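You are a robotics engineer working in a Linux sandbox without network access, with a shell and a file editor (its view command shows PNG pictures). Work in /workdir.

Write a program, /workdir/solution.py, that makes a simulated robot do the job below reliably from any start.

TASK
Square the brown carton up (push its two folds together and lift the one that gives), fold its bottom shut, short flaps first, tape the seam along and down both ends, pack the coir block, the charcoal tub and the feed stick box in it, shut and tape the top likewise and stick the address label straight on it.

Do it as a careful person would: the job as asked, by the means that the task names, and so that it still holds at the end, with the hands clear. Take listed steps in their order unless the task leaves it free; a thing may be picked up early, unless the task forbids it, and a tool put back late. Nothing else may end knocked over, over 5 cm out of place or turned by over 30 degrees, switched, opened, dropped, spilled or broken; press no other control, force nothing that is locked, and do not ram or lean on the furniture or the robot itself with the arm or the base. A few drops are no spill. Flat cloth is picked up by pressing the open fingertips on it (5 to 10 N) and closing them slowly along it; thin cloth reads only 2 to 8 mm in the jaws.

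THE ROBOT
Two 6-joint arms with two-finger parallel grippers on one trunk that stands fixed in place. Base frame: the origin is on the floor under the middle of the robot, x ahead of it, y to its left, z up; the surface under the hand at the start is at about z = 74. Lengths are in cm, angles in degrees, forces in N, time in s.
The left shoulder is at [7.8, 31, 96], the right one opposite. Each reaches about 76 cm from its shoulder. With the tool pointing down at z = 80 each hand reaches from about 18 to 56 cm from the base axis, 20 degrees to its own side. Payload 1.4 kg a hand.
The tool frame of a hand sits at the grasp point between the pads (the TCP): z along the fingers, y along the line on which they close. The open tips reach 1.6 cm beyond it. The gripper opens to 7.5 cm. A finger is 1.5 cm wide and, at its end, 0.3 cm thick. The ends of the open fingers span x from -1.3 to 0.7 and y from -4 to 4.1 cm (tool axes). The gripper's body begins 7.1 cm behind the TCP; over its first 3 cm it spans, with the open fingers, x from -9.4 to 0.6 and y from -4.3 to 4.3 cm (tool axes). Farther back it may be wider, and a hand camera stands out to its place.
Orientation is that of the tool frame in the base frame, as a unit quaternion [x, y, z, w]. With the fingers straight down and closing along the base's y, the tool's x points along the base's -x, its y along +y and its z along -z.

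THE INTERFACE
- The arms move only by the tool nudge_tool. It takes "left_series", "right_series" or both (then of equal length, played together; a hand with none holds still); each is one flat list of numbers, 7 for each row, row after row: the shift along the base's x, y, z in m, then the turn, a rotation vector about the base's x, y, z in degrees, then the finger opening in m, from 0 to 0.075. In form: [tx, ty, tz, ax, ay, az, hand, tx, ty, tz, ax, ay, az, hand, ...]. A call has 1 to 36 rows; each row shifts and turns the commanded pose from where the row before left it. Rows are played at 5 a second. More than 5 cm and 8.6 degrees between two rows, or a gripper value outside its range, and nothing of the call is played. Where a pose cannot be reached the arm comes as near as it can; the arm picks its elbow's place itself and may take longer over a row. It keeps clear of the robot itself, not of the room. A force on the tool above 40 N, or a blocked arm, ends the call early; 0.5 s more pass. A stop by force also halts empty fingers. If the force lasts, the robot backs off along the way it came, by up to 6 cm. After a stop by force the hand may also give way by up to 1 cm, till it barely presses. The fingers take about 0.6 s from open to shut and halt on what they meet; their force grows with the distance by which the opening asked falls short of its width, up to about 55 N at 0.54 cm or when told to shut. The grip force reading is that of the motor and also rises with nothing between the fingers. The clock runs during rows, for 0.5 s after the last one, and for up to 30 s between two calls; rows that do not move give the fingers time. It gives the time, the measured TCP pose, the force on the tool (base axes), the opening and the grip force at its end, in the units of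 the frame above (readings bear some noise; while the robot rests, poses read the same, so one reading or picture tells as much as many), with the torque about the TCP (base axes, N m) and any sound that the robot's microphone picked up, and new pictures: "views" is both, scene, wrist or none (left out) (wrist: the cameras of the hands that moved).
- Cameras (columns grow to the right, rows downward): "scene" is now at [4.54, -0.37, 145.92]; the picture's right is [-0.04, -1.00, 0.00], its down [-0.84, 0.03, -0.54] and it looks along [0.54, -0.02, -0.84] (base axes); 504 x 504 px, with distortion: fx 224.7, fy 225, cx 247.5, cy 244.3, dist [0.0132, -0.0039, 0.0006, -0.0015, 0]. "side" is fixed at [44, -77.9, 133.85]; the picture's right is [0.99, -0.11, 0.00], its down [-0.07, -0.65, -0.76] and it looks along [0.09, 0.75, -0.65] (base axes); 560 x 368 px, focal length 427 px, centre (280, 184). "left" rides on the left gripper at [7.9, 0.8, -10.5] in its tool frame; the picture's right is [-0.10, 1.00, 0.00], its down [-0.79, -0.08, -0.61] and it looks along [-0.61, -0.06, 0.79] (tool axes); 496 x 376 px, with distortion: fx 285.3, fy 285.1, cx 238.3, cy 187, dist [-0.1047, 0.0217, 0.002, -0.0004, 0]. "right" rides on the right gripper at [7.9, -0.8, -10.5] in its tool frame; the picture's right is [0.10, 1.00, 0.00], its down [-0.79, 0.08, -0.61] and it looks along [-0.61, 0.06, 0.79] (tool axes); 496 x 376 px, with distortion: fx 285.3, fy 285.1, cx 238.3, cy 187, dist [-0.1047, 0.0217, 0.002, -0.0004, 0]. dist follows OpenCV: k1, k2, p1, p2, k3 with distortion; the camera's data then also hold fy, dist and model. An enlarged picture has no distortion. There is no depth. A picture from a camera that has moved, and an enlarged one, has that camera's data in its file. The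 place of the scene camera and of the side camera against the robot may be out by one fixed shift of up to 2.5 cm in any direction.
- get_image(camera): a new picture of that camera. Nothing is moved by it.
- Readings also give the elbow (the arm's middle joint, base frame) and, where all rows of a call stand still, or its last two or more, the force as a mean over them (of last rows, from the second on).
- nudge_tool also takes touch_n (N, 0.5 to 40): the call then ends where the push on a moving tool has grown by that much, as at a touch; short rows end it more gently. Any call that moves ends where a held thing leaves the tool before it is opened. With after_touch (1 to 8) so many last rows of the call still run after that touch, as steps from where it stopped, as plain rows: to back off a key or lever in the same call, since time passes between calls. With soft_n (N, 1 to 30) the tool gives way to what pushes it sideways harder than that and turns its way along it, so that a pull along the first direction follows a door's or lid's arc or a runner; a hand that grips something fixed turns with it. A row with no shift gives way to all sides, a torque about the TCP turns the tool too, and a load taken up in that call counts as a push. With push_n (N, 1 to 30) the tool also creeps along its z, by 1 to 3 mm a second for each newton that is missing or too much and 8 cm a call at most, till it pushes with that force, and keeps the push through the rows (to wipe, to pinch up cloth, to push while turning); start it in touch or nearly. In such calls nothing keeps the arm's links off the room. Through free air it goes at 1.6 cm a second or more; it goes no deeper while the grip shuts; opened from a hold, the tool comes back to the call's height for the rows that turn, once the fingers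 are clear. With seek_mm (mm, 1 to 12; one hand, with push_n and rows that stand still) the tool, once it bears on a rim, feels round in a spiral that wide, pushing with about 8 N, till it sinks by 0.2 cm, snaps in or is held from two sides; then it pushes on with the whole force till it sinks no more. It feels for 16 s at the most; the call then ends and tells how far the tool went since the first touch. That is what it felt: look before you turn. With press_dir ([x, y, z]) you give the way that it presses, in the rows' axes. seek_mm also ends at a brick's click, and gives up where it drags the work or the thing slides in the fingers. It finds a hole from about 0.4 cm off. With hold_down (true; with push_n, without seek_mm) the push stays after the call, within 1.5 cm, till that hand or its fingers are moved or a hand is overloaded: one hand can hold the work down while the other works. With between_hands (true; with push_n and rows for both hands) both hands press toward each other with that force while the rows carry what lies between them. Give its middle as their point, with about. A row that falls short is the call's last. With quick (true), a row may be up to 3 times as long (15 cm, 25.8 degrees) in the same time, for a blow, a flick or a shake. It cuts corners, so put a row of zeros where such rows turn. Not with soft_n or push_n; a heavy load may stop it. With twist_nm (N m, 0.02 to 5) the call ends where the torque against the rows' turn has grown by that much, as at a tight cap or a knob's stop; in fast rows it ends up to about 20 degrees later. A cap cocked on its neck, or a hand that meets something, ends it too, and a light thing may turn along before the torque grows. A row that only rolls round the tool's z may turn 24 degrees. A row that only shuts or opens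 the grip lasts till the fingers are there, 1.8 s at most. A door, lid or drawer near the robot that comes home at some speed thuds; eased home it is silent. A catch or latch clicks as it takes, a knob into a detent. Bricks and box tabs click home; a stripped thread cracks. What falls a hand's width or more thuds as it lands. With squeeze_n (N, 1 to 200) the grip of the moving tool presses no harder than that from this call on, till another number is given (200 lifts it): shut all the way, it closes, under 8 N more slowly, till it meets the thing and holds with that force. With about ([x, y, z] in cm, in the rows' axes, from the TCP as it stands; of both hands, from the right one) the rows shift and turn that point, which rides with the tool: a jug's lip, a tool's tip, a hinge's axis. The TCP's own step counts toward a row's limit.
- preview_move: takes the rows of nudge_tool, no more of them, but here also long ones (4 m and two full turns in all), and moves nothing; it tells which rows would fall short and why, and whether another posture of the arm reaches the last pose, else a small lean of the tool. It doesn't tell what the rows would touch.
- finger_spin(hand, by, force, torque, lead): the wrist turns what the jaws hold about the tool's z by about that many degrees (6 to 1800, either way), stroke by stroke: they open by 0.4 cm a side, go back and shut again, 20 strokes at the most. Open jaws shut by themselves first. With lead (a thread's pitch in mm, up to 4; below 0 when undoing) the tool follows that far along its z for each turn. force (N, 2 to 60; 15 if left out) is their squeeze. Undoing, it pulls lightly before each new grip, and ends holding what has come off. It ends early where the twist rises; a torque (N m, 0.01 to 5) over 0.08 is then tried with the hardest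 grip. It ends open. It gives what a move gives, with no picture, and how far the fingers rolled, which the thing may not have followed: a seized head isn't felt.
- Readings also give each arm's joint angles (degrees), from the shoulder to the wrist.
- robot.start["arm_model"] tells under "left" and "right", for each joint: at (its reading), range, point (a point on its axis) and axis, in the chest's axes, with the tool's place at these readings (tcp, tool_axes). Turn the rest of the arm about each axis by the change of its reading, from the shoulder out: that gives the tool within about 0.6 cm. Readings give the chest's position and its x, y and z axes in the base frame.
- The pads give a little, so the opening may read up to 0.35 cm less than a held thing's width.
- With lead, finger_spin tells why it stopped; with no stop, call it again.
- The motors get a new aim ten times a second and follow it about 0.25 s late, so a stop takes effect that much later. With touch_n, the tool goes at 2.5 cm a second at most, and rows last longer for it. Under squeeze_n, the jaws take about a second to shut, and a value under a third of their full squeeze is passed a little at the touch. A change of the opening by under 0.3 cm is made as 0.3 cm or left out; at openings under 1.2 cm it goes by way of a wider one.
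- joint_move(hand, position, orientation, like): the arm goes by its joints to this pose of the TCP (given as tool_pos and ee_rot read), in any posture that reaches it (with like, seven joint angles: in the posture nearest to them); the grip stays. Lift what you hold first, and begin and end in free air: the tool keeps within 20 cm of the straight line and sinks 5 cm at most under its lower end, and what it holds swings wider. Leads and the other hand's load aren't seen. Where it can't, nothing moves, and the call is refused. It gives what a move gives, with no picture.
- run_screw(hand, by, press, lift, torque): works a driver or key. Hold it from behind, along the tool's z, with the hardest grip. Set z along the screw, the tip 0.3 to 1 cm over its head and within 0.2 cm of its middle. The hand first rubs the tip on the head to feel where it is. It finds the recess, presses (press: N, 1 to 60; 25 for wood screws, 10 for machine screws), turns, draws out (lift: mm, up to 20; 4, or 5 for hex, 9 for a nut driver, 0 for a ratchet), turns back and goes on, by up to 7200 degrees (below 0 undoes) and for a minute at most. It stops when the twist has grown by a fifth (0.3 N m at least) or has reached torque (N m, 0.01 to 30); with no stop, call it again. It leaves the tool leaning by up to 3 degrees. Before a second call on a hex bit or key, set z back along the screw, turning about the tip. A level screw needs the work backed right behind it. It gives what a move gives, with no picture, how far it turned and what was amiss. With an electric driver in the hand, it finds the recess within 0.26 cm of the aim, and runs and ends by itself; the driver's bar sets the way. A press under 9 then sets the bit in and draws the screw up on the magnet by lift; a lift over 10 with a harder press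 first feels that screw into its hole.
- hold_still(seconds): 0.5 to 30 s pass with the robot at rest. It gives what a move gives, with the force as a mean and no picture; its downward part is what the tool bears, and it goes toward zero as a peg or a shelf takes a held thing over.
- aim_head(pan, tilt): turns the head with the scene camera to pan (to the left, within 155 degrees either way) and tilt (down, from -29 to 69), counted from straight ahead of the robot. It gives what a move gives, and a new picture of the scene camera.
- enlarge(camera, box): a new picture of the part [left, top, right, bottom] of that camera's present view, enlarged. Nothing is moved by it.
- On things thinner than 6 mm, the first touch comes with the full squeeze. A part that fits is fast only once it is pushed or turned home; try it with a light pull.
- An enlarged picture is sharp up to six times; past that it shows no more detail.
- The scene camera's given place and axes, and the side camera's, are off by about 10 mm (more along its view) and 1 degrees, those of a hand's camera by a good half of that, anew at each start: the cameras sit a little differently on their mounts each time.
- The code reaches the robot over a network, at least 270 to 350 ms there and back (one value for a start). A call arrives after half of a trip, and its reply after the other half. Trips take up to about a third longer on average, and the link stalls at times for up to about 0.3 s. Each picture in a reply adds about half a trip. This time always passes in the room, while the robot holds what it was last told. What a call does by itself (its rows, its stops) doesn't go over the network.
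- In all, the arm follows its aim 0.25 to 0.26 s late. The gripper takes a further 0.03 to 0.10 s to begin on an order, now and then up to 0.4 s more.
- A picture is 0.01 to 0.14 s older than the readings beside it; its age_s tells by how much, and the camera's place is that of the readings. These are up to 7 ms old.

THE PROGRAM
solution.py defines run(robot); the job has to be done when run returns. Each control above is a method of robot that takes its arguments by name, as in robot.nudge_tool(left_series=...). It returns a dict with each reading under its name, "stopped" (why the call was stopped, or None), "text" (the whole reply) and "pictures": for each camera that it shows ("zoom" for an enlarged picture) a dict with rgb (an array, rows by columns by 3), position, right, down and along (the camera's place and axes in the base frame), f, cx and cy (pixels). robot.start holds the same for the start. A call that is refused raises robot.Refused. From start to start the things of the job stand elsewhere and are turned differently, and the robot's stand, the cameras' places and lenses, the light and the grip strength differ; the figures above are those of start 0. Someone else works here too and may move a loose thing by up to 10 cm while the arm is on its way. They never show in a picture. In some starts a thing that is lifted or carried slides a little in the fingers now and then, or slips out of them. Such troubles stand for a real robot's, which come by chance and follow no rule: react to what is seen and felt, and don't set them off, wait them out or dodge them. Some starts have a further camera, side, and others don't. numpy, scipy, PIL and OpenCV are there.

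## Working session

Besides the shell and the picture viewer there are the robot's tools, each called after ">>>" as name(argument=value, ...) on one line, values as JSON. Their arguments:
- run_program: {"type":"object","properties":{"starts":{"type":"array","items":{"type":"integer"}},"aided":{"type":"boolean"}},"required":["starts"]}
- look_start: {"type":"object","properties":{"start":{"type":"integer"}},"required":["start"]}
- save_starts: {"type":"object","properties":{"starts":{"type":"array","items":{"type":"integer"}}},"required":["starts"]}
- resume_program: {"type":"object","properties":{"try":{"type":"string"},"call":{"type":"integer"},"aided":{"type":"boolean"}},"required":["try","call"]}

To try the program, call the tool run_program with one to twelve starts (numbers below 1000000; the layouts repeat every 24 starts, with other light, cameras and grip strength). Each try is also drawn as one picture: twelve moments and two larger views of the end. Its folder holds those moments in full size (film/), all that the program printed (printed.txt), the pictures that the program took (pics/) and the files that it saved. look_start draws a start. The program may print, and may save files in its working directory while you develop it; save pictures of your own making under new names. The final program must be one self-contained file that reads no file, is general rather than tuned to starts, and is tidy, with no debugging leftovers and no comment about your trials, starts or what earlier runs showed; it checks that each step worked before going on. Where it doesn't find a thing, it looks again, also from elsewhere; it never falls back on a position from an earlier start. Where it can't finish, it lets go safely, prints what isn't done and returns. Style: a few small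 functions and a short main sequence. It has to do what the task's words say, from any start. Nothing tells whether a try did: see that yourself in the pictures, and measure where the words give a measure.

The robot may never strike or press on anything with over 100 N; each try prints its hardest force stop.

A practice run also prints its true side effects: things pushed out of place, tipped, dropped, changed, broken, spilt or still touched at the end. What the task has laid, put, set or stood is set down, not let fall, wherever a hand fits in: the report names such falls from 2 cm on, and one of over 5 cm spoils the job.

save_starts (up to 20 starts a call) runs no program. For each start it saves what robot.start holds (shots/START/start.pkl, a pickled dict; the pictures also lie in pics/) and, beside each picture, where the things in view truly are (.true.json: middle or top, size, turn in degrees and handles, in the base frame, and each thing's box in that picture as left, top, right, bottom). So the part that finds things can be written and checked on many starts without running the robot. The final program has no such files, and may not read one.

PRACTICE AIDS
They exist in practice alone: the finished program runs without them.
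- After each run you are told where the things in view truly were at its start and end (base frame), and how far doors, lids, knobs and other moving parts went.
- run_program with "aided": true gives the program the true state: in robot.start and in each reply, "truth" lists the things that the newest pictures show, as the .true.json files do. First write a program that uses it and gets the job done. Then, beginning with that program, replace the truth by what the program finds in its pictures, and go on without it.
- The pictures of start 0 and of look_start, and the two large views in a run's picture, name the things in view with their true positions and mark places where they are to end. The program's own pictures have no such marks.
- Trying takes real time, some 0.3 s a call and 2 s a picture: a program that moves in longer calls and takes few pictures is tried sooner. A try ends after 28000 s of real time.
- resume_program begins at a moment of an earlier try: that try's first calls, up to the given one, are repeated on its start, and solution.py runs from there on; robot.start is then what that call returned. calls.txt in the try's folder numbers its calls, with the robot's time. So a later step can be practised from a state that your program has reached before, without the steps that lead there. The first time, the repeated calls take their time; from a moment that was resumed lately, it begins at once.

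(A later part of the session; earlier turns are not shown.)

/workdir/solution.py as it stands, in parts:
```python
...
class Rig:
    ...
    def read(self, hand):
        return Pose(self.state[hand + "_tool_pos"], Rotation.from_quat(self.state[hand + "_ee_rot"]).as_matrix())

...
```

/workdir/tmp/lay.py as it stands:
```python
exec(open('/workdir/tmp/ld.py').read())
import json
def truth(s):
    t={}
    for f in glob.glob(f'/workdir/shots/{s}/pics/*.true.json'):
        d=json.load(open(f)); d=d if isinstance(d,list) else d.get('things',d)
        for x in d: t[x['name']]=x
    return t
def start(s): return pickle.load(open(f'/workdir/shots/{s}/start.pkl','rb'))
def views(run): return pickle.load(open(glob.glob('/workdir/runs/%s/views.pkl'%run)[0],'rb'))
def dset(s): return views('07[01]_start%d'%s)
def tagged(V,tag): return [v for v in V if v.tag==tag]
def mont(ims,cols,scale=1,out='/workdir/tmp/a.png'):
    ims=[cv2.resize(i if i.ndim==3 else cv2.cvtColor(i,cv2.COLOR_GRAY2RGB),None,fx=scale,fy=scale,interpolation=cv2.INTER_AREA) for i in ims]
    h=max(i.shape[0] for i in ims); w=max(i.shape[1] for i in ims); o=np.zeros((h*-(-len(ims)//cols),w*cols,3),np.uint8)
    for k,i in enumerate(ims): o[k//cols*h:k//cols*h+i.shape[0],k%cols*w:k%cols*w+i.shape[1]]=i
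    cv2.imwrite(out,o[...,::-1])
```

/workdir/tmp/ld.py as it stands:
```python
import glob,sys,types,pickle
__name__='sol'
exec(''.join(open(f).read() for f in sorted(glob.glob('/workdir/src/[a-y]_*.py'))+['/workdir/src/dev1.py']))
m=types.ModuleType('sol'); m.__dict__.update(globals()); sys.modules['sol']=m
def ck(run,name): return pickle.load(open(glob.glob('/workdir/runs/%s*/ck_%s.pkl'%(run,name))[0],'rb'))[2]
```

```bash
cd /workdir; tail -12 /tmp/dry/21/log.txt | cut -c1-160; ./m 0-15 +once; python -c "import ast;ast.parse(open('solution.py').read())"
```

```text
  File "solution.py", line 1412, in shift_to
    walk(job, np.linspace(vec(*start, 0), vec(*goal, start[3], 0), 16), vec(-1, 0, 7.8), 0)
    ~~~~^^^^^^^^^^^^^^^^^^^^^^^^^^^^^^^^^^^^^^^^^^^^^^^^^^^^^^^^^^^^^^^^^^^^^^^^^^^^^^^^^^^
  File "solution.py", line 1383, in walk
    space.travel(hand, pose(hand, turns[hand], 0, 2.5), width=SHUT)
    ~~~~~~~~~~~~^^^^^^^^^^^^^^^^^^^^^^^^^^^^^^^^^^^^^^^^^^^^^^^^^^^
  File "solution.py", line 828, in travel
    way = self.way(hand, goal, before if width is None else max(before, width))
  File "solution.py", line 823, in way
    raise Failed("found no free way for the %s hand" % hand)
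sol.Failed: found no free way for the right hand
```

>>> run_program(starts=[0,4,5,13], aided=true)

```text
start 0: the program ran to its end; ended at 531 s after 172 calls; force stops 0; side effects: none; picture: runs/072_start0/film.png
truly, at the start (base frame, cm): coir block middle [48.6, 3.6, 75.8], turned 7.0 degrees; brown carton inside top [40.8, -13.5, 81.8], turned -93.0 degrees; charcoal tub middle [68.4, -2.0, 76.8], turned -6.0 degrees; feed stick box middle [50.8, 15.9, 75.5], turned -97.0 degrees; address label middle [62.9, 12.0, 81.5], turned -83.0 degrees; brown carton back bottom flap middle [35.5, -28.2, 75.1], turned to 0.0 degrees (shut 90.0, open 0.0); brown carton front bottom flap middle [36.3, -13.2, 74.2], turned to 0.0 degrees (shut 90.0, open 0.0); brown carton right bottom flap middle [35.7, -31.7, 74.4], turned to -0.0 degrees (shut 90.0, open 0.0); brown carton left bottom flap middle [36.9, -9.7, 74.8], turned to 0.0 degrees (shut 90.0, open 0.0); brown carton back wall middle [44.4, -28.7, 75.1], turned to 178.0 degrees (shut 90.0, open 0.0); brown carton right wall middle [44.1, -32.2, 74.4], turned to 2.0 degrees (shut 90.0, open 0.0); brown carton left wall middle [45.4, -10.2, 74.8], turned to 2.0 degrees (shut 90.0, open 0.0); brown carton back top flap middle [53.2, -29.2, 75.1], turned to 0.0 degrees (shut 90.0, open 0.0); brown carton front top flap middle [54.1, -14.2, 74.2], turned to 0.0 degrees (shut 90.0, open 0.0); brown carton left top flap middle [53.9, -10.7, 74.8], turned to 0.0 degrees (shut 90.0, open 0.0); green tape gun middle [46.9, -49.0, 76.9], turned 5.0 degrees
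truly, at the end (base frame, cm): brown carton middle [36.2, -28.3, 86.6], turned -61.0 degrees; coir block middle [48.6, 3.6, 75.8], turned 7.0 degrees; brown carton inside top [42.9, -24.6, 91.1], turned -61.0 degrees; charcoal tub middle [68.4, -2.0, 76.8], turned -6.0 degrees; feed stick box middle [50.8, 15.9, 75.5], turned -97.0 degrees; address label middle [62.9, 12.0, 81.5], turned -83.0 degrees; green tape gun middle [38.4, -63.4, 76.9], turned 35.0 degrees; brown carton front bottom flap middle [38.6, -27.0, 94.4], turned to 45.3 degrees (shut 90.0, open 0.0); brown carton right bottom flap middle [46.6, -31.1, 91.5], turned to 86.6 degrees (shut 90.0, open 0.0); brown carton right wall middle [48.4, -34.5, 86.6], turned to 89.1 degrees (shut 90.0, open 0.0); brown carton front top flap middle [36.3, -28.2, 77.8], turned to 1.9 degrees (shut 90.0, open 0.0); brown carton right top flap middle [48.4, -34.5, 78.2], turned to -0.0 degrees (shut 90.0, open 0.0); brown carton left bottom flap middle [39.4, -18.2, 91.5], turned to 87.3 degrees (shut 90.0, open 0.0)
truly, parts that move: brown carton back bottom flap turns from 90 (shut) to 0 (open) degrees: 0 at the start, -17.6 to 70.4 on the way, 37.5 at the end; brown carton front bottom flap turns from 90 (shut) to 0 (open) degrees: 0 at the start, -3.2 to 88.2 on the way, 45.3 at the end; brown carton right bottom flap turns from 90 (shut) to 0 (open) degrees: -0 at the start, -0.5 to 156.9 on the way, 86.6 at the end; brown carton left bottom flap turns from 90 (shut) to 0 (open) degrees: 0 at the start, -0.1 to 156.3 on the way, 87.3 at the end; brown carton back wall turns from 90 (shut) to 0 (open) degrees: 178 at the start, 45 to 178 on the way, 90.9 at the end; brown carton right wall turns from 90 (shut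) to 0 (open) degrees: 2 at the start, 2 to 135 on the way, 89.1 at the end; brown carton left wall turns from 90 (shut) to 0 (open) degrees: 2 at the start, 2 to 135 on the way, 89.1 at the end; brown carton back top flap turns from 90 (shut) to 0 (open) degrees: 0 at the start, -0.4 to 1.6 on the way, -0.4 at the end
step 6 FAILED Failed('the tape gun was not under the hand') troubles 0 real 548

start 4: the program ran to its end; ended at 209 s after 68 calls; force stops 0; side effects: none; picture: runs/072_start4/film.png
truly, at the start (base frame, cm): brown carton middle [45.5, -17.8, 74.2], turned -92.0 degrees; coir block middle [42.1, -0.2, 75.8], turned -4.0 degrees; brown carton inside top [41.0, -17.6, 81.8], turned -92.0 degrees; charcoal tub middle [29.0, 8.7, 76.8], turned -108.0 degrees; feed stick box middle [37.6, 9.6, 75.5], turned 100.0 degrees; address label middle [55.8, 4.0, 81.5], turned -116.0 degrees; brown carton left bottom flap middle [37.1, -14.0, 74.8], turned to 0.0 degrees (shut 90.0, open 0.0); brown carton front bottom flap middle [36.6, -17.5, 74.2], turned to 0.0 degrees (shut 90.0, open 0.0); brown carton back bottom flap middle [36.1, -32.5, 75.1], turned to 0.0 degrees (shut 90.0, open 0.0); brown carton left wall middle [45.6, -14.3, 74.8], turned to 2.0 degrees (shut 90.0, open 0.0); label feeder middle [58.1, 2.9, 77.7], turned -116.0 degrees; brown carton back wall middle [45.0, -32.8, 75.1], turned to 178.0 degrees (shut 90.0, open 0.0); brown carton left top flap middle [54.0, -14.5, 74.8], turned to 0.0 degrees (shut 90.0, open 0.0); brown carton front top flap middle [54.3, -18.0, 74.2], turned to 0.0 degrees (shut 90.0, open 0.0); brown carton back top flap middle [53.9, -33.0, 75.1], turned to 0.0 degrees (shut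 90.0, open 0.0)
truly, at the end (base frame, cm): coir block middle [42.1, -0.2, 75.8], turned -4.0 degrees; brown carton inside top [41.7, -15.6, 81.8], turned -94.0 degrees; charcoal tub middle [29.0, 8.7, 76.8], turned -108.0 degrees; feed stick box middle [37.6, 9.6, 75.5], turned 100.0 degrees; address label middle [55.8, 4.0, 81.5], turned -116.0 degrees; green tape gun middle [37.3, -63.2, 76.9], turned 34.0 degrees; brown carton right bottom flap middle [36.4, -33.7, 74.4], turned to -0.0 degrees (shut 90.0, open 0.0); brown carton back bottom flap middle [36.2, -30.2, 75.1], turned to 0.0 degrees (shut 90.0, open 0.0); brown carton right wall middle [44.8, -34.3, 74.4], turned to 2.0 degrees (shut 90.0, open 0.0); brown carton back wall middle [45.1, -30.8, 75.1], turned to 178.0 degrees (shut 90.0, open 0.0)
truly, parts that move: brown carton left bottom flap turns from 90 (shut) to 0 (open) degrees: 0 at the start, 0 to 0 on the way, 0 at the end; brown carton front bottom flap turns from 90 (shut) to 0 (open) degrees: 0 at the start, 0 to 0 on the way, 0 at the end; brown carton back bottom flap turns from 90 (shut) to 0 (open) degrees: 0 at the start, 0 to 0 on the way, 0 at the end; brown carton left wall turns from 90 (shut) to 0 (open) degrees: 2 at the start, 2 to 2 on the way, 2 at the end; brown carton back wall turns from 90 (shut) to 0 (open) degrees: 178 at the start, 178 to 178 on the way, 178 at the end; brown carton left top flap turns from 90 (shut) to 0 (open) degrees: 0 at the start, 0 to 0 on the way, 0 at the end; brown carton front top flap turns from 90 (shut) to 0 (open) degrees: 0 at the start, 0 to 0 on the way, 0 at the end; brown carton back top flap turns from 90 (shut) to 0 (open) degrees: 0 at the start, 0 to 0 on the way, 0 at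 the end
step 2 FAILED Failed('the carton did not stay square') troubles 0 real 201

start 5: the program ran to its end; ended at 262 s after 83 calls; force stops 0; side effects: none; picture: runs/072_start5/film.png
truly, at the start (base frame, cm): brown carton middle [37.6, -7.4, 74.2], turned -67.0 degrees; coir block middle [28.6, 10.7, 75.8], turned 1.0 degrees; brown carton inside top [33.5, -9.2, 81.8], turned -67.0 degrees; charcoal tub middle [39.5, 10.3, 76.8], turned 107.0 degrees; feed stick box middle [33.9, 21.9, 75.5], turned -14.0 degrees; address label middle [52.9, 14.2, 81.5], turned -91.0 degrees; brown carton left bottom flap middle [28.5, -7.6, 74.8], turned to 0.0 degrees (shut 90.0, open 0.0); brown carton front bottom flap middle [29.5, -10.9, 74.2], turned to 0.0 degrees (shut 90.0, open 0.0); label feeder middle [55.5, 14.2, 77.7], turned -91.0 degrees; brown carton left wall middle [36.2, -4.2, 74.8], turned to 2.0 degrees (shut 90.0, open 0.0); brown carton left top flap middle [44.0, -0.8, 74.8], turned to 0.0 degrees (shut 90.0, open 0.0); brown carton back bottom flap middle [35.4, -24.7, 75.1], turned to 0.0 degrees (shut 90.0, open 0.0); brown carton front top flap middle [45.8, -3.9, 74.2], turned to 0.0 degrees (shut 90.0, open 0.0); brown carton back wall middle [43.6, -21.2, 75.1], turned to 178.0 degrees (shut 90.0, open 0.0); brown carton right bottom flap middle [37.2, -27.8, 74.4], turned to -0.0 degrees (shut 90.0, open 0.0); brown carton right wall middle [45.0, -24.4, 74.4], turned to 2.0 degrees (shut 90.0, open 0.0)
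truly, at the end (base frame, cm): coir block middle [28.6, 10.7, 75.8], turned 1.0 degrees; brown carton inside top [40.0, -11.5, 81.9], turned -80.0 degrees; charcoal tub middle [39.5, 10.3, 76.8], turned 107.0 degrees; feed stick box middle [33.9, 21.9, 75.5], turned -14.0 degrees; address label middle [52.9, 14.2, 81.5], turned -91.0 degrees; green tape gun middle [38.3, -63.2, 76.9], turned 34.0 degrees; brown carton right bottom flap middle [39.3, -30.4, 74.4], turned to -0.0 degrees (shut 90.0, open 0.0); brown carton back bottom flap middle [38.3, -27.0, 75.1], turned to 0.0 degrees (shut 90.0, open 0.0)
truly, parts that move: brown carton left bottom flap turns from 90 (shut) to 0 (open) degrees: 0 at the start, 0 to 0.5 on the way, 0.4 at the end; brown carton front bottom flap turns from 90 (shut) to 0 (open) degrees: 0 at the start, 0 to 0 on the way, -0 at the end; brown carton left wall turns from 90 (shut) to 0 (open) degrees: 2 at the start, 2 to 2 on the way, 2 at the end; brown carton left top flap turns from 90 (shut) to 0 (open) degrees: 0 at the start, 0 to 0 on the way, 0 at the end; brown carton back bottom flap turns from 90 (shut) to 0 (open) degrees: 0 at the start, 0 to 0 on the way, 0 at the end; brown carton front top flap turns from 90 (shut) to 0 (open) degrees: 0 at the start, 0 to 0 on the way, 0 at the end; brown carton back wall turns from 90 (shut) to 0 (open) degrees: 178 at the start, 178 to 178 on the way, 178 at the end; brown carton right bottom flap turns from 90 (shut) to 0 (open) degrees: -0 at the start, -0 to -0 on the way, -0 at the end
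step 2 FAILED Failed('found no way to square the carton') troubles 0 real 250

start 13: the program ran to its end; ended at 580 s after 182 calls; force stops 0; side effects: none; picture: runs/072_start13/film.png
truly, at the start (base frame, cm): brown carton middle [29.4, -17.4, 74.2], turned -80.0 degrees; coir block middle [27.7, 9.2, 75.8], turned -64.0 degrees; brown carton inside top [25.0, -18.1, 81.8], turned -80.0 degrees; charcoal tub middle [43.9, 0.4, 76.8], turned 34.0 degrees; feed stick box middle [40.2, 11.3, 75.5], turned 119.0 degrees; address label middle [53.6, 7.9, 81.5], turned -96.0 degrees; brown carton back wall middle [31.9, -32.2, 75.1], turned to 178.0 degrees (shut 90.0, open 0.0); brown carton left wall middle [28.8, -13.9, 74.8], turned to 2.0 degrees (shut 90.0, open 0.0); brown carton back top flap middle [40.7, -30.7, 75.1], turned to 0.0 degrees (shut 90.0, open 0.0); brown carton front top flap middle [38.2, -15.9, 74.2], turned to 0.0 degrees (shut 90.0, open 0.0); brown carton left top flap middle [37.2, -12.5, 74.8], turned to 0.0 degrees (shut 90.0, open 0.0); brown carton right wall middle [32.5, -35.6, 74.4], turned to 2.0 degrees (shut 90.0, open 0.0); brown carton back bottom flap middle [23.1, -33.6, 75.1], turned to 0.0 degrees (shut 90.0, open 0.0); brown carton front bottom flap middle [20.7, -18.8, 74.2], turned to 0.0 degrees (shut 90.0, open 0.0); brown carton left bottom flap middle [20.5, -15.3, 74.8], turned to 0.0 degrees (shut 90.0, open 0.0); brown carton right top flap middle [40.9, -34.2, 74.4], turned to -0.0 degrees (shut 90.0, open 0.0)
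truly, at the end (base frame, cm): brown carton middle [35.2, -25.2, 86.6], turned -60.0 degrees; coir block middle [27.7, 9.2, 75.8], turned -64.0 degrees; brown carton inside top [41.8, -21.3, 91.1], turned -60.0 degrees; charcoal tub middle [43.9, 1.1, 76.8], turned 36.0 degrees; feed stick box middle [40.2, 11.3, 75.5], turned 119.0 degrees; address label middle [53.6, 7.9, 81.5], turned -96.0 degrees; green tape gun middle [38.7, -63.0, 76.9], turned 35.0 degrees; brown carton front bottom flap middle [37.5, -23.8, 94.4], turned to 45.2 degrees (shut 90.0, open 0.0); brown carton right bottom flap middle [45.6, -27.8, 91.6], turned to 86.5 degrees (shut 90.0, open 0.0); brown carton right wall middle [47.5, -31.1, 86.6], turned to 89.3 degrees (shut 90.0, open 0.0); brown carton front top flap middle [35.2, -25.1, 77.8], turned to 0.7 degrees (shut 90.0, open 0.0); brown carton right top flap middle [47.4, -31.1, 78.2], turned to -0.0 degrees (shut 90.0, open 0.0)
truly, parts that move: brown carton back wall turns from 90 (shut) to 0 (open) degrees: 178 at the start, 45 to 178 on the way, 90.7 at the end; brown carton left wall turns from 90 (shut) to 0 (open) degrees: 2 at the start, 2 to 135 on the way, 89.3 at the end; brown carton back top flap turns from 90 (shut) to 0 (open) degrees: 0 at the start, -0.4 to 1.5 on the way, -0.3 at the end; brown carton front top flap turns from 90 (shut) to 0 (open) degrees: 0 at the start, -0.2 to 1.7 on the way, 0.7 at the end; brown carton left top flap turns from 90 (shut) to 0 (open) degrees: 0 at the start, 0 to 0 on the way, -0 at the end; brown carton right wall turns from 90 (shut) to 0 (open) degrees: 2 at the start, 2 to 135 on the way, 89.3 at the end; brown carton back bottom flap turns from 90 (shut) to 0 (open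) degrees: 0 at the start, -19 to 72.4 on the way, 38.4 at the end; brown carton front bottom flap turns from 90 (shut) to 0 (open) degrees: 0 at the start, -2.7 to 87.3 on the way, 45.2 at the end
step 6 FAILED Failed('the tape gun was not under the hand') troubles 0 real 600
```

```bash
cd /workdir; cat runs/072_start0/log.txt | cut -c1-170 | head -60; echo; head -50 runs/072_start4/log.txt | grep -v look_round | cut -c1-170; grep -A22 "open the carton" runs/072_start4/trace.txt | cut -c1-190
```

```text
    look_round:1089  coir b P(48.8,5.8,74.0;7) err [0.1 2.2] 0
    look_round:1089  feed s P(51.2,18.5,74.0;82) err [0.4 2.6] -0
    look_round:1089  charco P(69.1,0.0,74.0;-25) err [0.7 2. ] -0
    look_round:1089  tape g P(46.4,-47.8,74.0;4) err [-0.5  1.2] -1
    look_round:1089  addres P(63.5,14.4,81.5;5) err [0.6 2.4] -2
    look_round:1089  coir b P(48.5,3.5,74.0;7) err [-0.1 -0.1] 0
    look_round:1089  feed s P(51.0,16.5,74.0;87) err [0.2 0.6] 4
    look_round:1089  charco P(68.9,-1.7,74.0;15) err [0.5 0.3] 0
    look_round:1089  tape g P(46.7,-48.6,74.0;3) err [-0.2  0.4] -2
    look_round:1089  addres P(63.0,12.2,81.5;9) err [0.1 0.2] 2
-- 0 find the things done, call 42, t 131, real 130
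   > move the tape gun 0 1 room 1.8 0s
    confirm:1051  tape g P(47.4,-48.8,74.0;6) err [0.5 0.2] 1
    locate:1039  tape g P(38.0,-63.1,74.0;33) err [-0.4  0.3] -2
-- 1 lay the tape gun ready done, call 53, t 159, real 159
   > open the carton P(45.3,-13.6,74.0;-3) room 1.6 0s
   > square the carton 36 0.15 room 1.6 0s
   > square the carton 0 room 2.6 0s
    flat seen by right P(45.9,-13.6,74.0;-6) true P(45.3,-13.7,74.0;-3) head P(45.3,-13.6,74.0;-3)
  !! #57 ease_open:1244 touc. ["stopped in row 7 (right hand): the force on the tool changed by as much as was asked; the commanded pose now lies on the row's line, as fa
    flat seen by left P(45.0,-13.7,74.0;-3) true P(45.3,-13.7,74.0;-3) head P(45.3,-13.6,74.0;-3)
  !! #61 ease_open:1244 touc. ["stopped in row 7 (left hand): the force on the tool changed by as much as was asked; the commanded pose now lies on the row's line, as far
    saw C[ 45.  -19.9  -2.6   0.3] roll 0 z -0.0 ang 30  
   > square the carton 0.3 room 1.6 0s
   > square the carton 15 room 4.7 0s
    saw C[ 45.4 -19.5  -2.2  -0. ] roll -0 z 0.0 ang 87  
-- 2 square the carton up done, call 83, t 256, real 250
   > make room for the carton 42.5 -23 30 room 9.2 0s
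   > stand the carton up left -4 -60 -1 room 1.2 0s
    saw C[ 41.8 -23.   28.7  90. ] roll -0 z -0.1 ang 84 bb=-4 
-- 3 stand it bottom up done, call 94, t 291, real 287
   > fold a flap right 50 2 -10 -1 room 1.4 0s
    saw C[ 41.9 -23.4  28.3  89.9] roll 0 z -0.1 ang 84 bb=-4 lb=25 
   > fold a flap right 50 4 10 1 room 1.4 0s
    saw C[ 42.  -23.3  29.1  89.9] roll 0 z -0.1 ang 83 bb=-4 lb=25 rb=22 
   > push a flap in (array([ 0.6, -0.5, -0.7]), array([-0.8, -0.2, -0.6])) room 1.5 0s
   > push a flap in (array([ 0.2,  0.6, -0.8]), array([-0.8,  0.5,  0.2])) room 0.8 1s
    saw C[ 42.5 -23.4  30.3  90.1] roll 0 z -0.1 ang 87 bb=-4 lb=59 rb=54 
   > overbend a short flap left -16 25 1 2 room 2.0 0s
    saw C[ 42.9 -23.7  30.3  90. ] roll 0 z -0.1 ang 87 bb=-4 lb=90 rb=54 
   > overbend a short flap right 24 25 -1 0 room 1.3 1s
    saw C[ 43.5 -24.1  28.9  90.2] roll -0 z -0.1 ang 87 bb=-4 lb=90 rb=90 
-- 4 fold the bottom's short flaps done, call 138, t 419, real 429
   > fold a flap left 74 9.5 80 1 room 1.8 0s
    saw C[ 43.3 -24.3  28.4  90. ] roll -0 z -0.1 ang 88 bb=-4 fb=36 lb=90 rb=84 
   > fold a flap left 74 9.5 -90 -1 room 1.3 1s
    saw C[ 43.4 -24.5  28.6  90.1] roll 0 z -0.1 ang 89 bb=37 fb=35 lb=90 rb=87 
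   > push a flap in (array([-0.1, -0.9, -0.3]), array([ 0.2,  0.3, -0.9])) room 1.5 1s
   > push a flap in (array([ 0.4,  0.8, -0.5]), array([-0.6, -0.2, -0.8])) room 1.8 0s
    saw C[ 43.  -24.7  28.9  90.2] roll -0 z -0.2 ang 89 bb=53 fb=45 lb=87 rb=87 ft=2 
-- 5 fold the bottom's long flaps done, call 167, t 514, real 533
    locate:1039  tape g P(38.0,-62.9,74.0;34) err [-0.4  0.5] -1
Traceback (most recent call last):
  File "solution.py", line 2141, in run
    if _ONCE: globals()[step.__name__](job,*args)
              ~~~~~~~~~~~~~~~~~~~~~~~~^^^^^^^^^^^
  File "solution.py", line 1734, in tape_seam
    take_gun(job, TAPING_GRIP)
    ~~~~~~~~^^^^^^^^^^^^^^^^^^
  File "solution.py", line 1578, in take_gun

-- 0 find the things done, call 39, t 122, real 121
   > move the tape gun 0 1 room 1.8 0s
    confirm:1051  tape g P(45.4,-53.2,74.0;-14) err [ 0.7 -0.1] 1
    locate:1039  tape g P(37.1,-63.1,74.0;34) err [-0.2  0.1] -0
-- 1 lay the tape gun ready done, call 50, t 152, real 155
   > open the carton P(45.6,-18.0,74.0;-1) room 1.1 0s
   > square the carton 36 0.15 room 1.6 0s
   > square the carton 0 room 2.6 0s
    flat seen by right P(45.7,-18.0,74.0;-3) true P(45.4,-17.8,74.0;-2) head P(45.6,-18.0,74.0;-1)
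  !! #54 ease_open:1244 touc. ["stopped in row 7 (right hand): the force on the tool changed by as much as was asked; the commanded pose now lies on the row's line, as fa
    flat seen by left P(45.0,-18.2,74.0;-1) true P(45.4,-17.8,74.0;-2) head P(45.6,-18.0,74.0;-1)
  !! #58 ease_open:1244 touc. ["stopped in row 3 (left hand): the force on the tool changed by as much as was asked; the commanded pose now lies on the row's line, as far
    saw C[ 45.6 -23.3  -4.    0.1] roll 0 z 0.0 ang 2  
Traceback (most recent call last):
  File "solution.py", line 2141, in run
    if _ONCE: globals()[step.__name__](job,*args)
              ~~~~~~~~~~~~~~~~~~~~~~~~^^^^^^^^^^^
  File "solution.py", line 1292, in square_up
    raise Failed("the carton did not stay square")
sol.Failed: the carton did not stay square

   > open the carton P(45.6,-18.0,74.0;-1) room 1.1 0s
   > square the carton 36 0.15 room 1.6 0s
   > square the carton 0 room 2.6 0s
  #51 t157 ease_open:1241 trav. R tip[ 42.1 -45.6  76.7] lag[0.1 0.  0. ] F[-3.  1.  1.] w0.00
         C[ 45.2 -25.3  -1.7  -0. ] roll 0 z 0.1 ang 2 
    flat seen by right P(45.7,-18.0,74.0;-3) true P(45.4,-17.8,74.0;-2) head P(45.6,-18.0,74.0;-1)
  #53 t159 ease_open:1243  R tip[ 41.2 -45.5  75.3] lag[ 0.   0.  -0.1] F[ 2. -0. -0.] w0.00
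         C[ 45.2 -25.3  -1.8  -0.1] roll 0 z 0.1 ang 2 
  #54 t161 ease_open:1244 touc. R tip[ 41.2 -45.6  74.2] lag[0. 0. 0.] F[ 3. -1.  0.] w0.00
         C[ 45.2 -25.3  -1.8  -0.1] roll 0 z 0.1 ang 2 
  !! #54 ease_open:1244 touc. ["stopped in row 7 (right hand): the force on the tool changed by as much as was asked; the commanded pose now lies on the row's line, as far along as the tool 
  #55 t168 ease_open:1241 trav. L tip[ 31.4 -17.6  76.6] lag[-0.2  0.1 -0. ] F[ 1. -1.  0.] w0.00
         C[ 45.2 -25.3  -1.8  -0.1] roll 0 z 0.0 ang 2 
    flat seen by left P(45.0,-18.2,74.0;-1) true P(45.4,-17.8,74.0;-2) head P(45.6,-18.0,74.0;-1)
  #57 t170 ease_open:1243  L tip[ 31.  -17.8  75.3] lag[-0.   0.1  0. ] F[ 1. -6. -1.] w0.00
         C[ 45.2 -25.3  -1.7  -0.1] roll 0 z 0.1 ang 2 
  #58 t172 ease_open:1244 touc. L tip[ 31.1 -17.8  74.9] lag[0. 0. 0.] F[-1.  0. -0.] w0.00
         C[ 45.2 -25.3  -1.7  -0.1] roll 0 z 0.1 ang 2 
  !! #58 ease_open:1244 touc. ["stopped in row 3 (left hand): the force on the tool changed by as much as was asked; the commanded pose now lies on the row's line, as far along as the tool g
  #59 t177 ease_open:1249  L tip[ 32.2 -17.4  73.7] lag[ 1.4 -1.2  2. ] F[-1.  0. 11.] w0.00
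         C[ 45.2 -25.3  -1.7  -0.1] roll 0 z 0.1 ang 2 
  #60 t180 ease_open:1250  R tip[ 40.7 -41.9  74.3] lag[-0.  -0.3 -0.1] F[ 1. -1. -1.] w0.00 L tip[ 32.  -17.6  73.8] lag[1.4 0.  1.8] F[-1.  4. 10.] w0.00
         C[ 45.6 -23.6  -3.6  -0.1] roll 0 z 0.1 ang 2 
```

```bash
cd /workdir; grep -v look_round runs/072_start5/log.txt | cut -c1-150 | head -24; grep -A1 "slide_flat" runs/072_start5/trace.txt | grep -v '^--' | cut -c1-190; grep -h "touc\. " runs/072_start*/trace.txt | grep -v '!!' | cut -c1-100; cat > tmp/t.py <<'E'
exec(open('/workdir/tmp/lay.py').read())
ims=[]
for r in ('072_start0','072_start13','072_start5'):
    for v in views(r):
        if v.source!='scene' and not v.tag.startswith('0'): ims.append(v.rgb); print(r,v.tag)
mont(ims,4,.7)
E
python tmp/t.py
```

```text
-- 0 find the things done, call 41, t 130, real 129
   > move the tape gun 0 1 room 1.8 0s
    confirm:1051  tape g P(41.1,-41.7,74.0;-8) err [ 0.6 -0. ] 1
    locate:1039  tape g P(38.2,-62.6,74.0;33) err [-0.1  0.6] -1
-- 1 lay the tape gun ready done, call 52, t 160, real 162
   > open the carton P(45.0,-11.3,74.0;12) room 1.6 0s
   > slide the carton (array([ 0.,  0., -1.]), array([0.8, 0.6, 0. ])) room 2.5 0s
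   > slide the carton (array([ 0.,  0., -1.]), array([ 0., -1.,  0.])) room 2.2 0s
    flat seen by left P(37.7,-7.0,74.0;23) true P(37.6,-7.4,74.0;23) head P(37.9,-7.3,74.0;24)
  !! #56 slide_flat:1216 touc. ["stopped in row 10 (left hand): the force on the tool changed by as much as was asked; the commanded pose now lies on 
  !! #57 slide_flat:1216 touc. ["stopped in row 9 (right hand): the force on the tool changed by as much as was asked; the commanded pose now lies on 
   > open the carton P(44.3,-10.7,74.0;10) room 1.6 0s
   > square the carton 36 0.15 room 1.6 0s
   > square the carton 0 room 2.6 0s
    flat seen by right P(45.0,-11.1,74.0;8) true P(44.1,-10.9,74.0;10) head P(44.3,-10.7,74.0;10)
  !! #69 ease_open:1244 touc. ["stopped in row 6 (right hand): the force on the tool changed by as much as was asked; the commanded pose now lies on t
    flat seen by left P(46.0,-11.0,74.0;4) true P(44.1,-10.9,74.0;10) head P(44.3,-10.7,74.0;10)
  !! #73 ease_open:1244 touc. ["stopped in row 3 (left hand): the force on the tool changed by as much as was asked; the commanded pose now lies on th
    saw C[ 43.5 -17.5  16.1 -43.1] roll -8 z -10.1 ang 32  err 1.9
   no square the carton 0 [ 0.13 -0.72 -1.51 -2.83]
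   no square the carton 0.3 [-4.05 -4.64 -5.21 -0.39]
)
                            ~~~~~~~~~~~~~^^^^^^^^^^^^^^
  File "solution.py", line 1174, in squaring_lean
  #53 t167 slide_flat:1213 trav. L tip[34.2 -1.9 77.1] lag[-0.1 -0.1  0.1] F[-2.  3.  1.] w0.00
         C[ 40.6 -14.3  23.4  -0. ] roll 0 z 0.1 ang 2 
  #54 t173 slide_flat:1213 trav. R tip[ 43.3 -22.4  77.3] lag[-0.1  0.   0.2] F[0. 0. 1.] w0.00
         C[ 40.6 -14.3  23.4  -0. ] roll 0 z 0.1 ang 2 
  #56 t176 slide_flat:1216 touc. L tip[34.3 -1.9 74.9] lag[0. 0. 0.] F[ 2. -3.  1.] w0.00
         C[ 40.6 -14.3  23.5  -0. ] roll 0 z 0.1 ang 2 
  !! #56 slide_flat:1216 touc. ["stopped in row 10 (left hand): the force on the tool changed by as much as was asked; the commanded pose now lies on the row's line, as far along as the tool
  #57 t179 slide_flat:1216 touc. R tip[ 43.3 -22.4  75.3] lag[0. 0. 0.] F[1. 1. 2.] w0.00
         C[ 40.6 -14.3  23.5  -0. ] roll 0 z 0.1 ang 2 
  !! #57 slide_flat:1216 touc. ["stopped in row 9 (right hand): the force on the tool changed by as much as was asked; the commanded pose now lies on the row's line, as far along as the tool
  #58 t181 slide_flat:1219  L tip[34.2 -1.9 74.8] lag[ 0.5 -0.3  0.5] F[ 1. -1. 11.] w0.00 R tip[ 43.3 -22.4  75.2] lag[ 0.3 -0.2  0.4] F[-2.  0. 10.] w0.00
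         C[ 40.6 -14.3  23.5  -0. ] roll 0 z 0.1 ang 2 
  #59 t184 slide_flat:1220  L tip[42.4 -4.9 74.8] lag[-0.8  0.8  0.4] F[-5.  4.  7.] w0.00 R tip[ 46.3 -27.2  75.2] lag[-1.4  0.4  0.3] F[-7.  3. 11.] w0.00
         C[ 45.3 -18.3   9.7  -0. ] roll 0 z 0.1 ang 2 
  #60 t187 slide_flat:1221  L tip[42.3 -4.9 78.5] lag[-0.1  0.  -0.2] F[-3.  2. -2.] w0.00 R tip[ 46.2 -27.1  79. ] lag[-0.1  0.1 -0.2] F[-1. -1. -1.] w0.00
         C[ 45.3 -18.3   9.7  -0. ] roll 0 z 0.1 ang 2 
  #62 t196 slide_flat:1223 park. L tip[23.9 41.9 97.3] lag[ 0.1 -0.1 -0.1] F[ 0. -0. -0.] w0.00
         C[ 45.3 -18.3   9.7   0. ] roll 0 z 0.1 ang 2 
  #64 t206 slide_flat:1223 park. R tip[ 19.9 -56.8  98.3] lag[ 0.   0.1 -0.1] F[-2.  4. -2.] w0.00
         C[ 45.3 -18.3   9.4   3.3] roll 2 z -1.0 ang 2 
  #57 t168 ease_open:1244 touc. R tip[ 40.1 -41.1  74.3] lag[0. 0. 0.] F[-1.  1.  0.] w0.00
  #61 t179 ease_open:1244 touc. L tip[ 31.1 -12.8  74.1] lag[0. 0. 0.] F[-0. -3.  0.] w0.00
  #56 t174 slide_flat:1216 touc. L tip[ 28.3 -11.4  74.9] lag[0. 0. 0.] F[-1. -2.  2.] w0.00
  #57 t177 slide_flat:1216 touc. R tip[ 31.  -33.6  75.1] lag[0. 0. 0.] F[0. 0. 1.] w0.00
  #68 t210 ease_open:1244 touc. R tip[ 37.9 -45.2  74.1] lag[0. 0. 0.] F[-2. -0.  1.] w0.00
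  #72 t220 ease_open:1244 touc. L tip[ 29.1 -17.2  74.2] lag[0. 0. 0.] F[ 0. -2.  1.] w0.00
  #54 t161 ease_open:1244 touc. R tip[ 41.2 -45.6  74.2] lag[0. 0. 0.] F[ 3. -1.  0.] w0.00
  #58 t172 ease_open:1244 touc. L tip[ 31.1 -17.8  74.9] lag[0. 0. 0.] F[-1.  0. -0.] w0.00
  #56 t176 slide_flat:1216 touc. L tip[34.3 -1.9 74.9] lag[0. 0. 0.] F[ 2. -3.  1.] w0.00
  #57 t179 slide_flat:1216 touc. R tip[ 43.3 -22.4  75.3] lag[0. 0. 0.] F[1. 1. 2.] w0.00
  #69 t215 ease_open:1244 touc. R tip[ 45.8 -38.9  74.3] lag[0. 0. 0.] F[ 3. -1.  2.] w0.00
  #73 t225 ease_open:1244 touc. L tip[ 32.  -12.   75.2] lag[0. 0. 0.] F[ 1. -5.  1.] w0.00
072_start0 1 confirm:1045 look.
072_start0 2 confirm_flat:1229 look.
072_start0 2 confirm_flat:1229 look.
072_start0 6 confirm:1045 look.
072_start13 1 confirm:1045 look.
072_start13 2 confirm_flat:1229 look.
072_start13 2 confirm_flat:1229 look.
072_start13 2 confirm_flat:1229 look.
072_start13 6 confirm:1045 look.
072_start5 1 confirm:1045 look.
072_start5 2 confirm_flat:1229 look.
072_start5 2 confirm_flat:1229 look.
072_start5 2 confirm_flat:1229 look.
```

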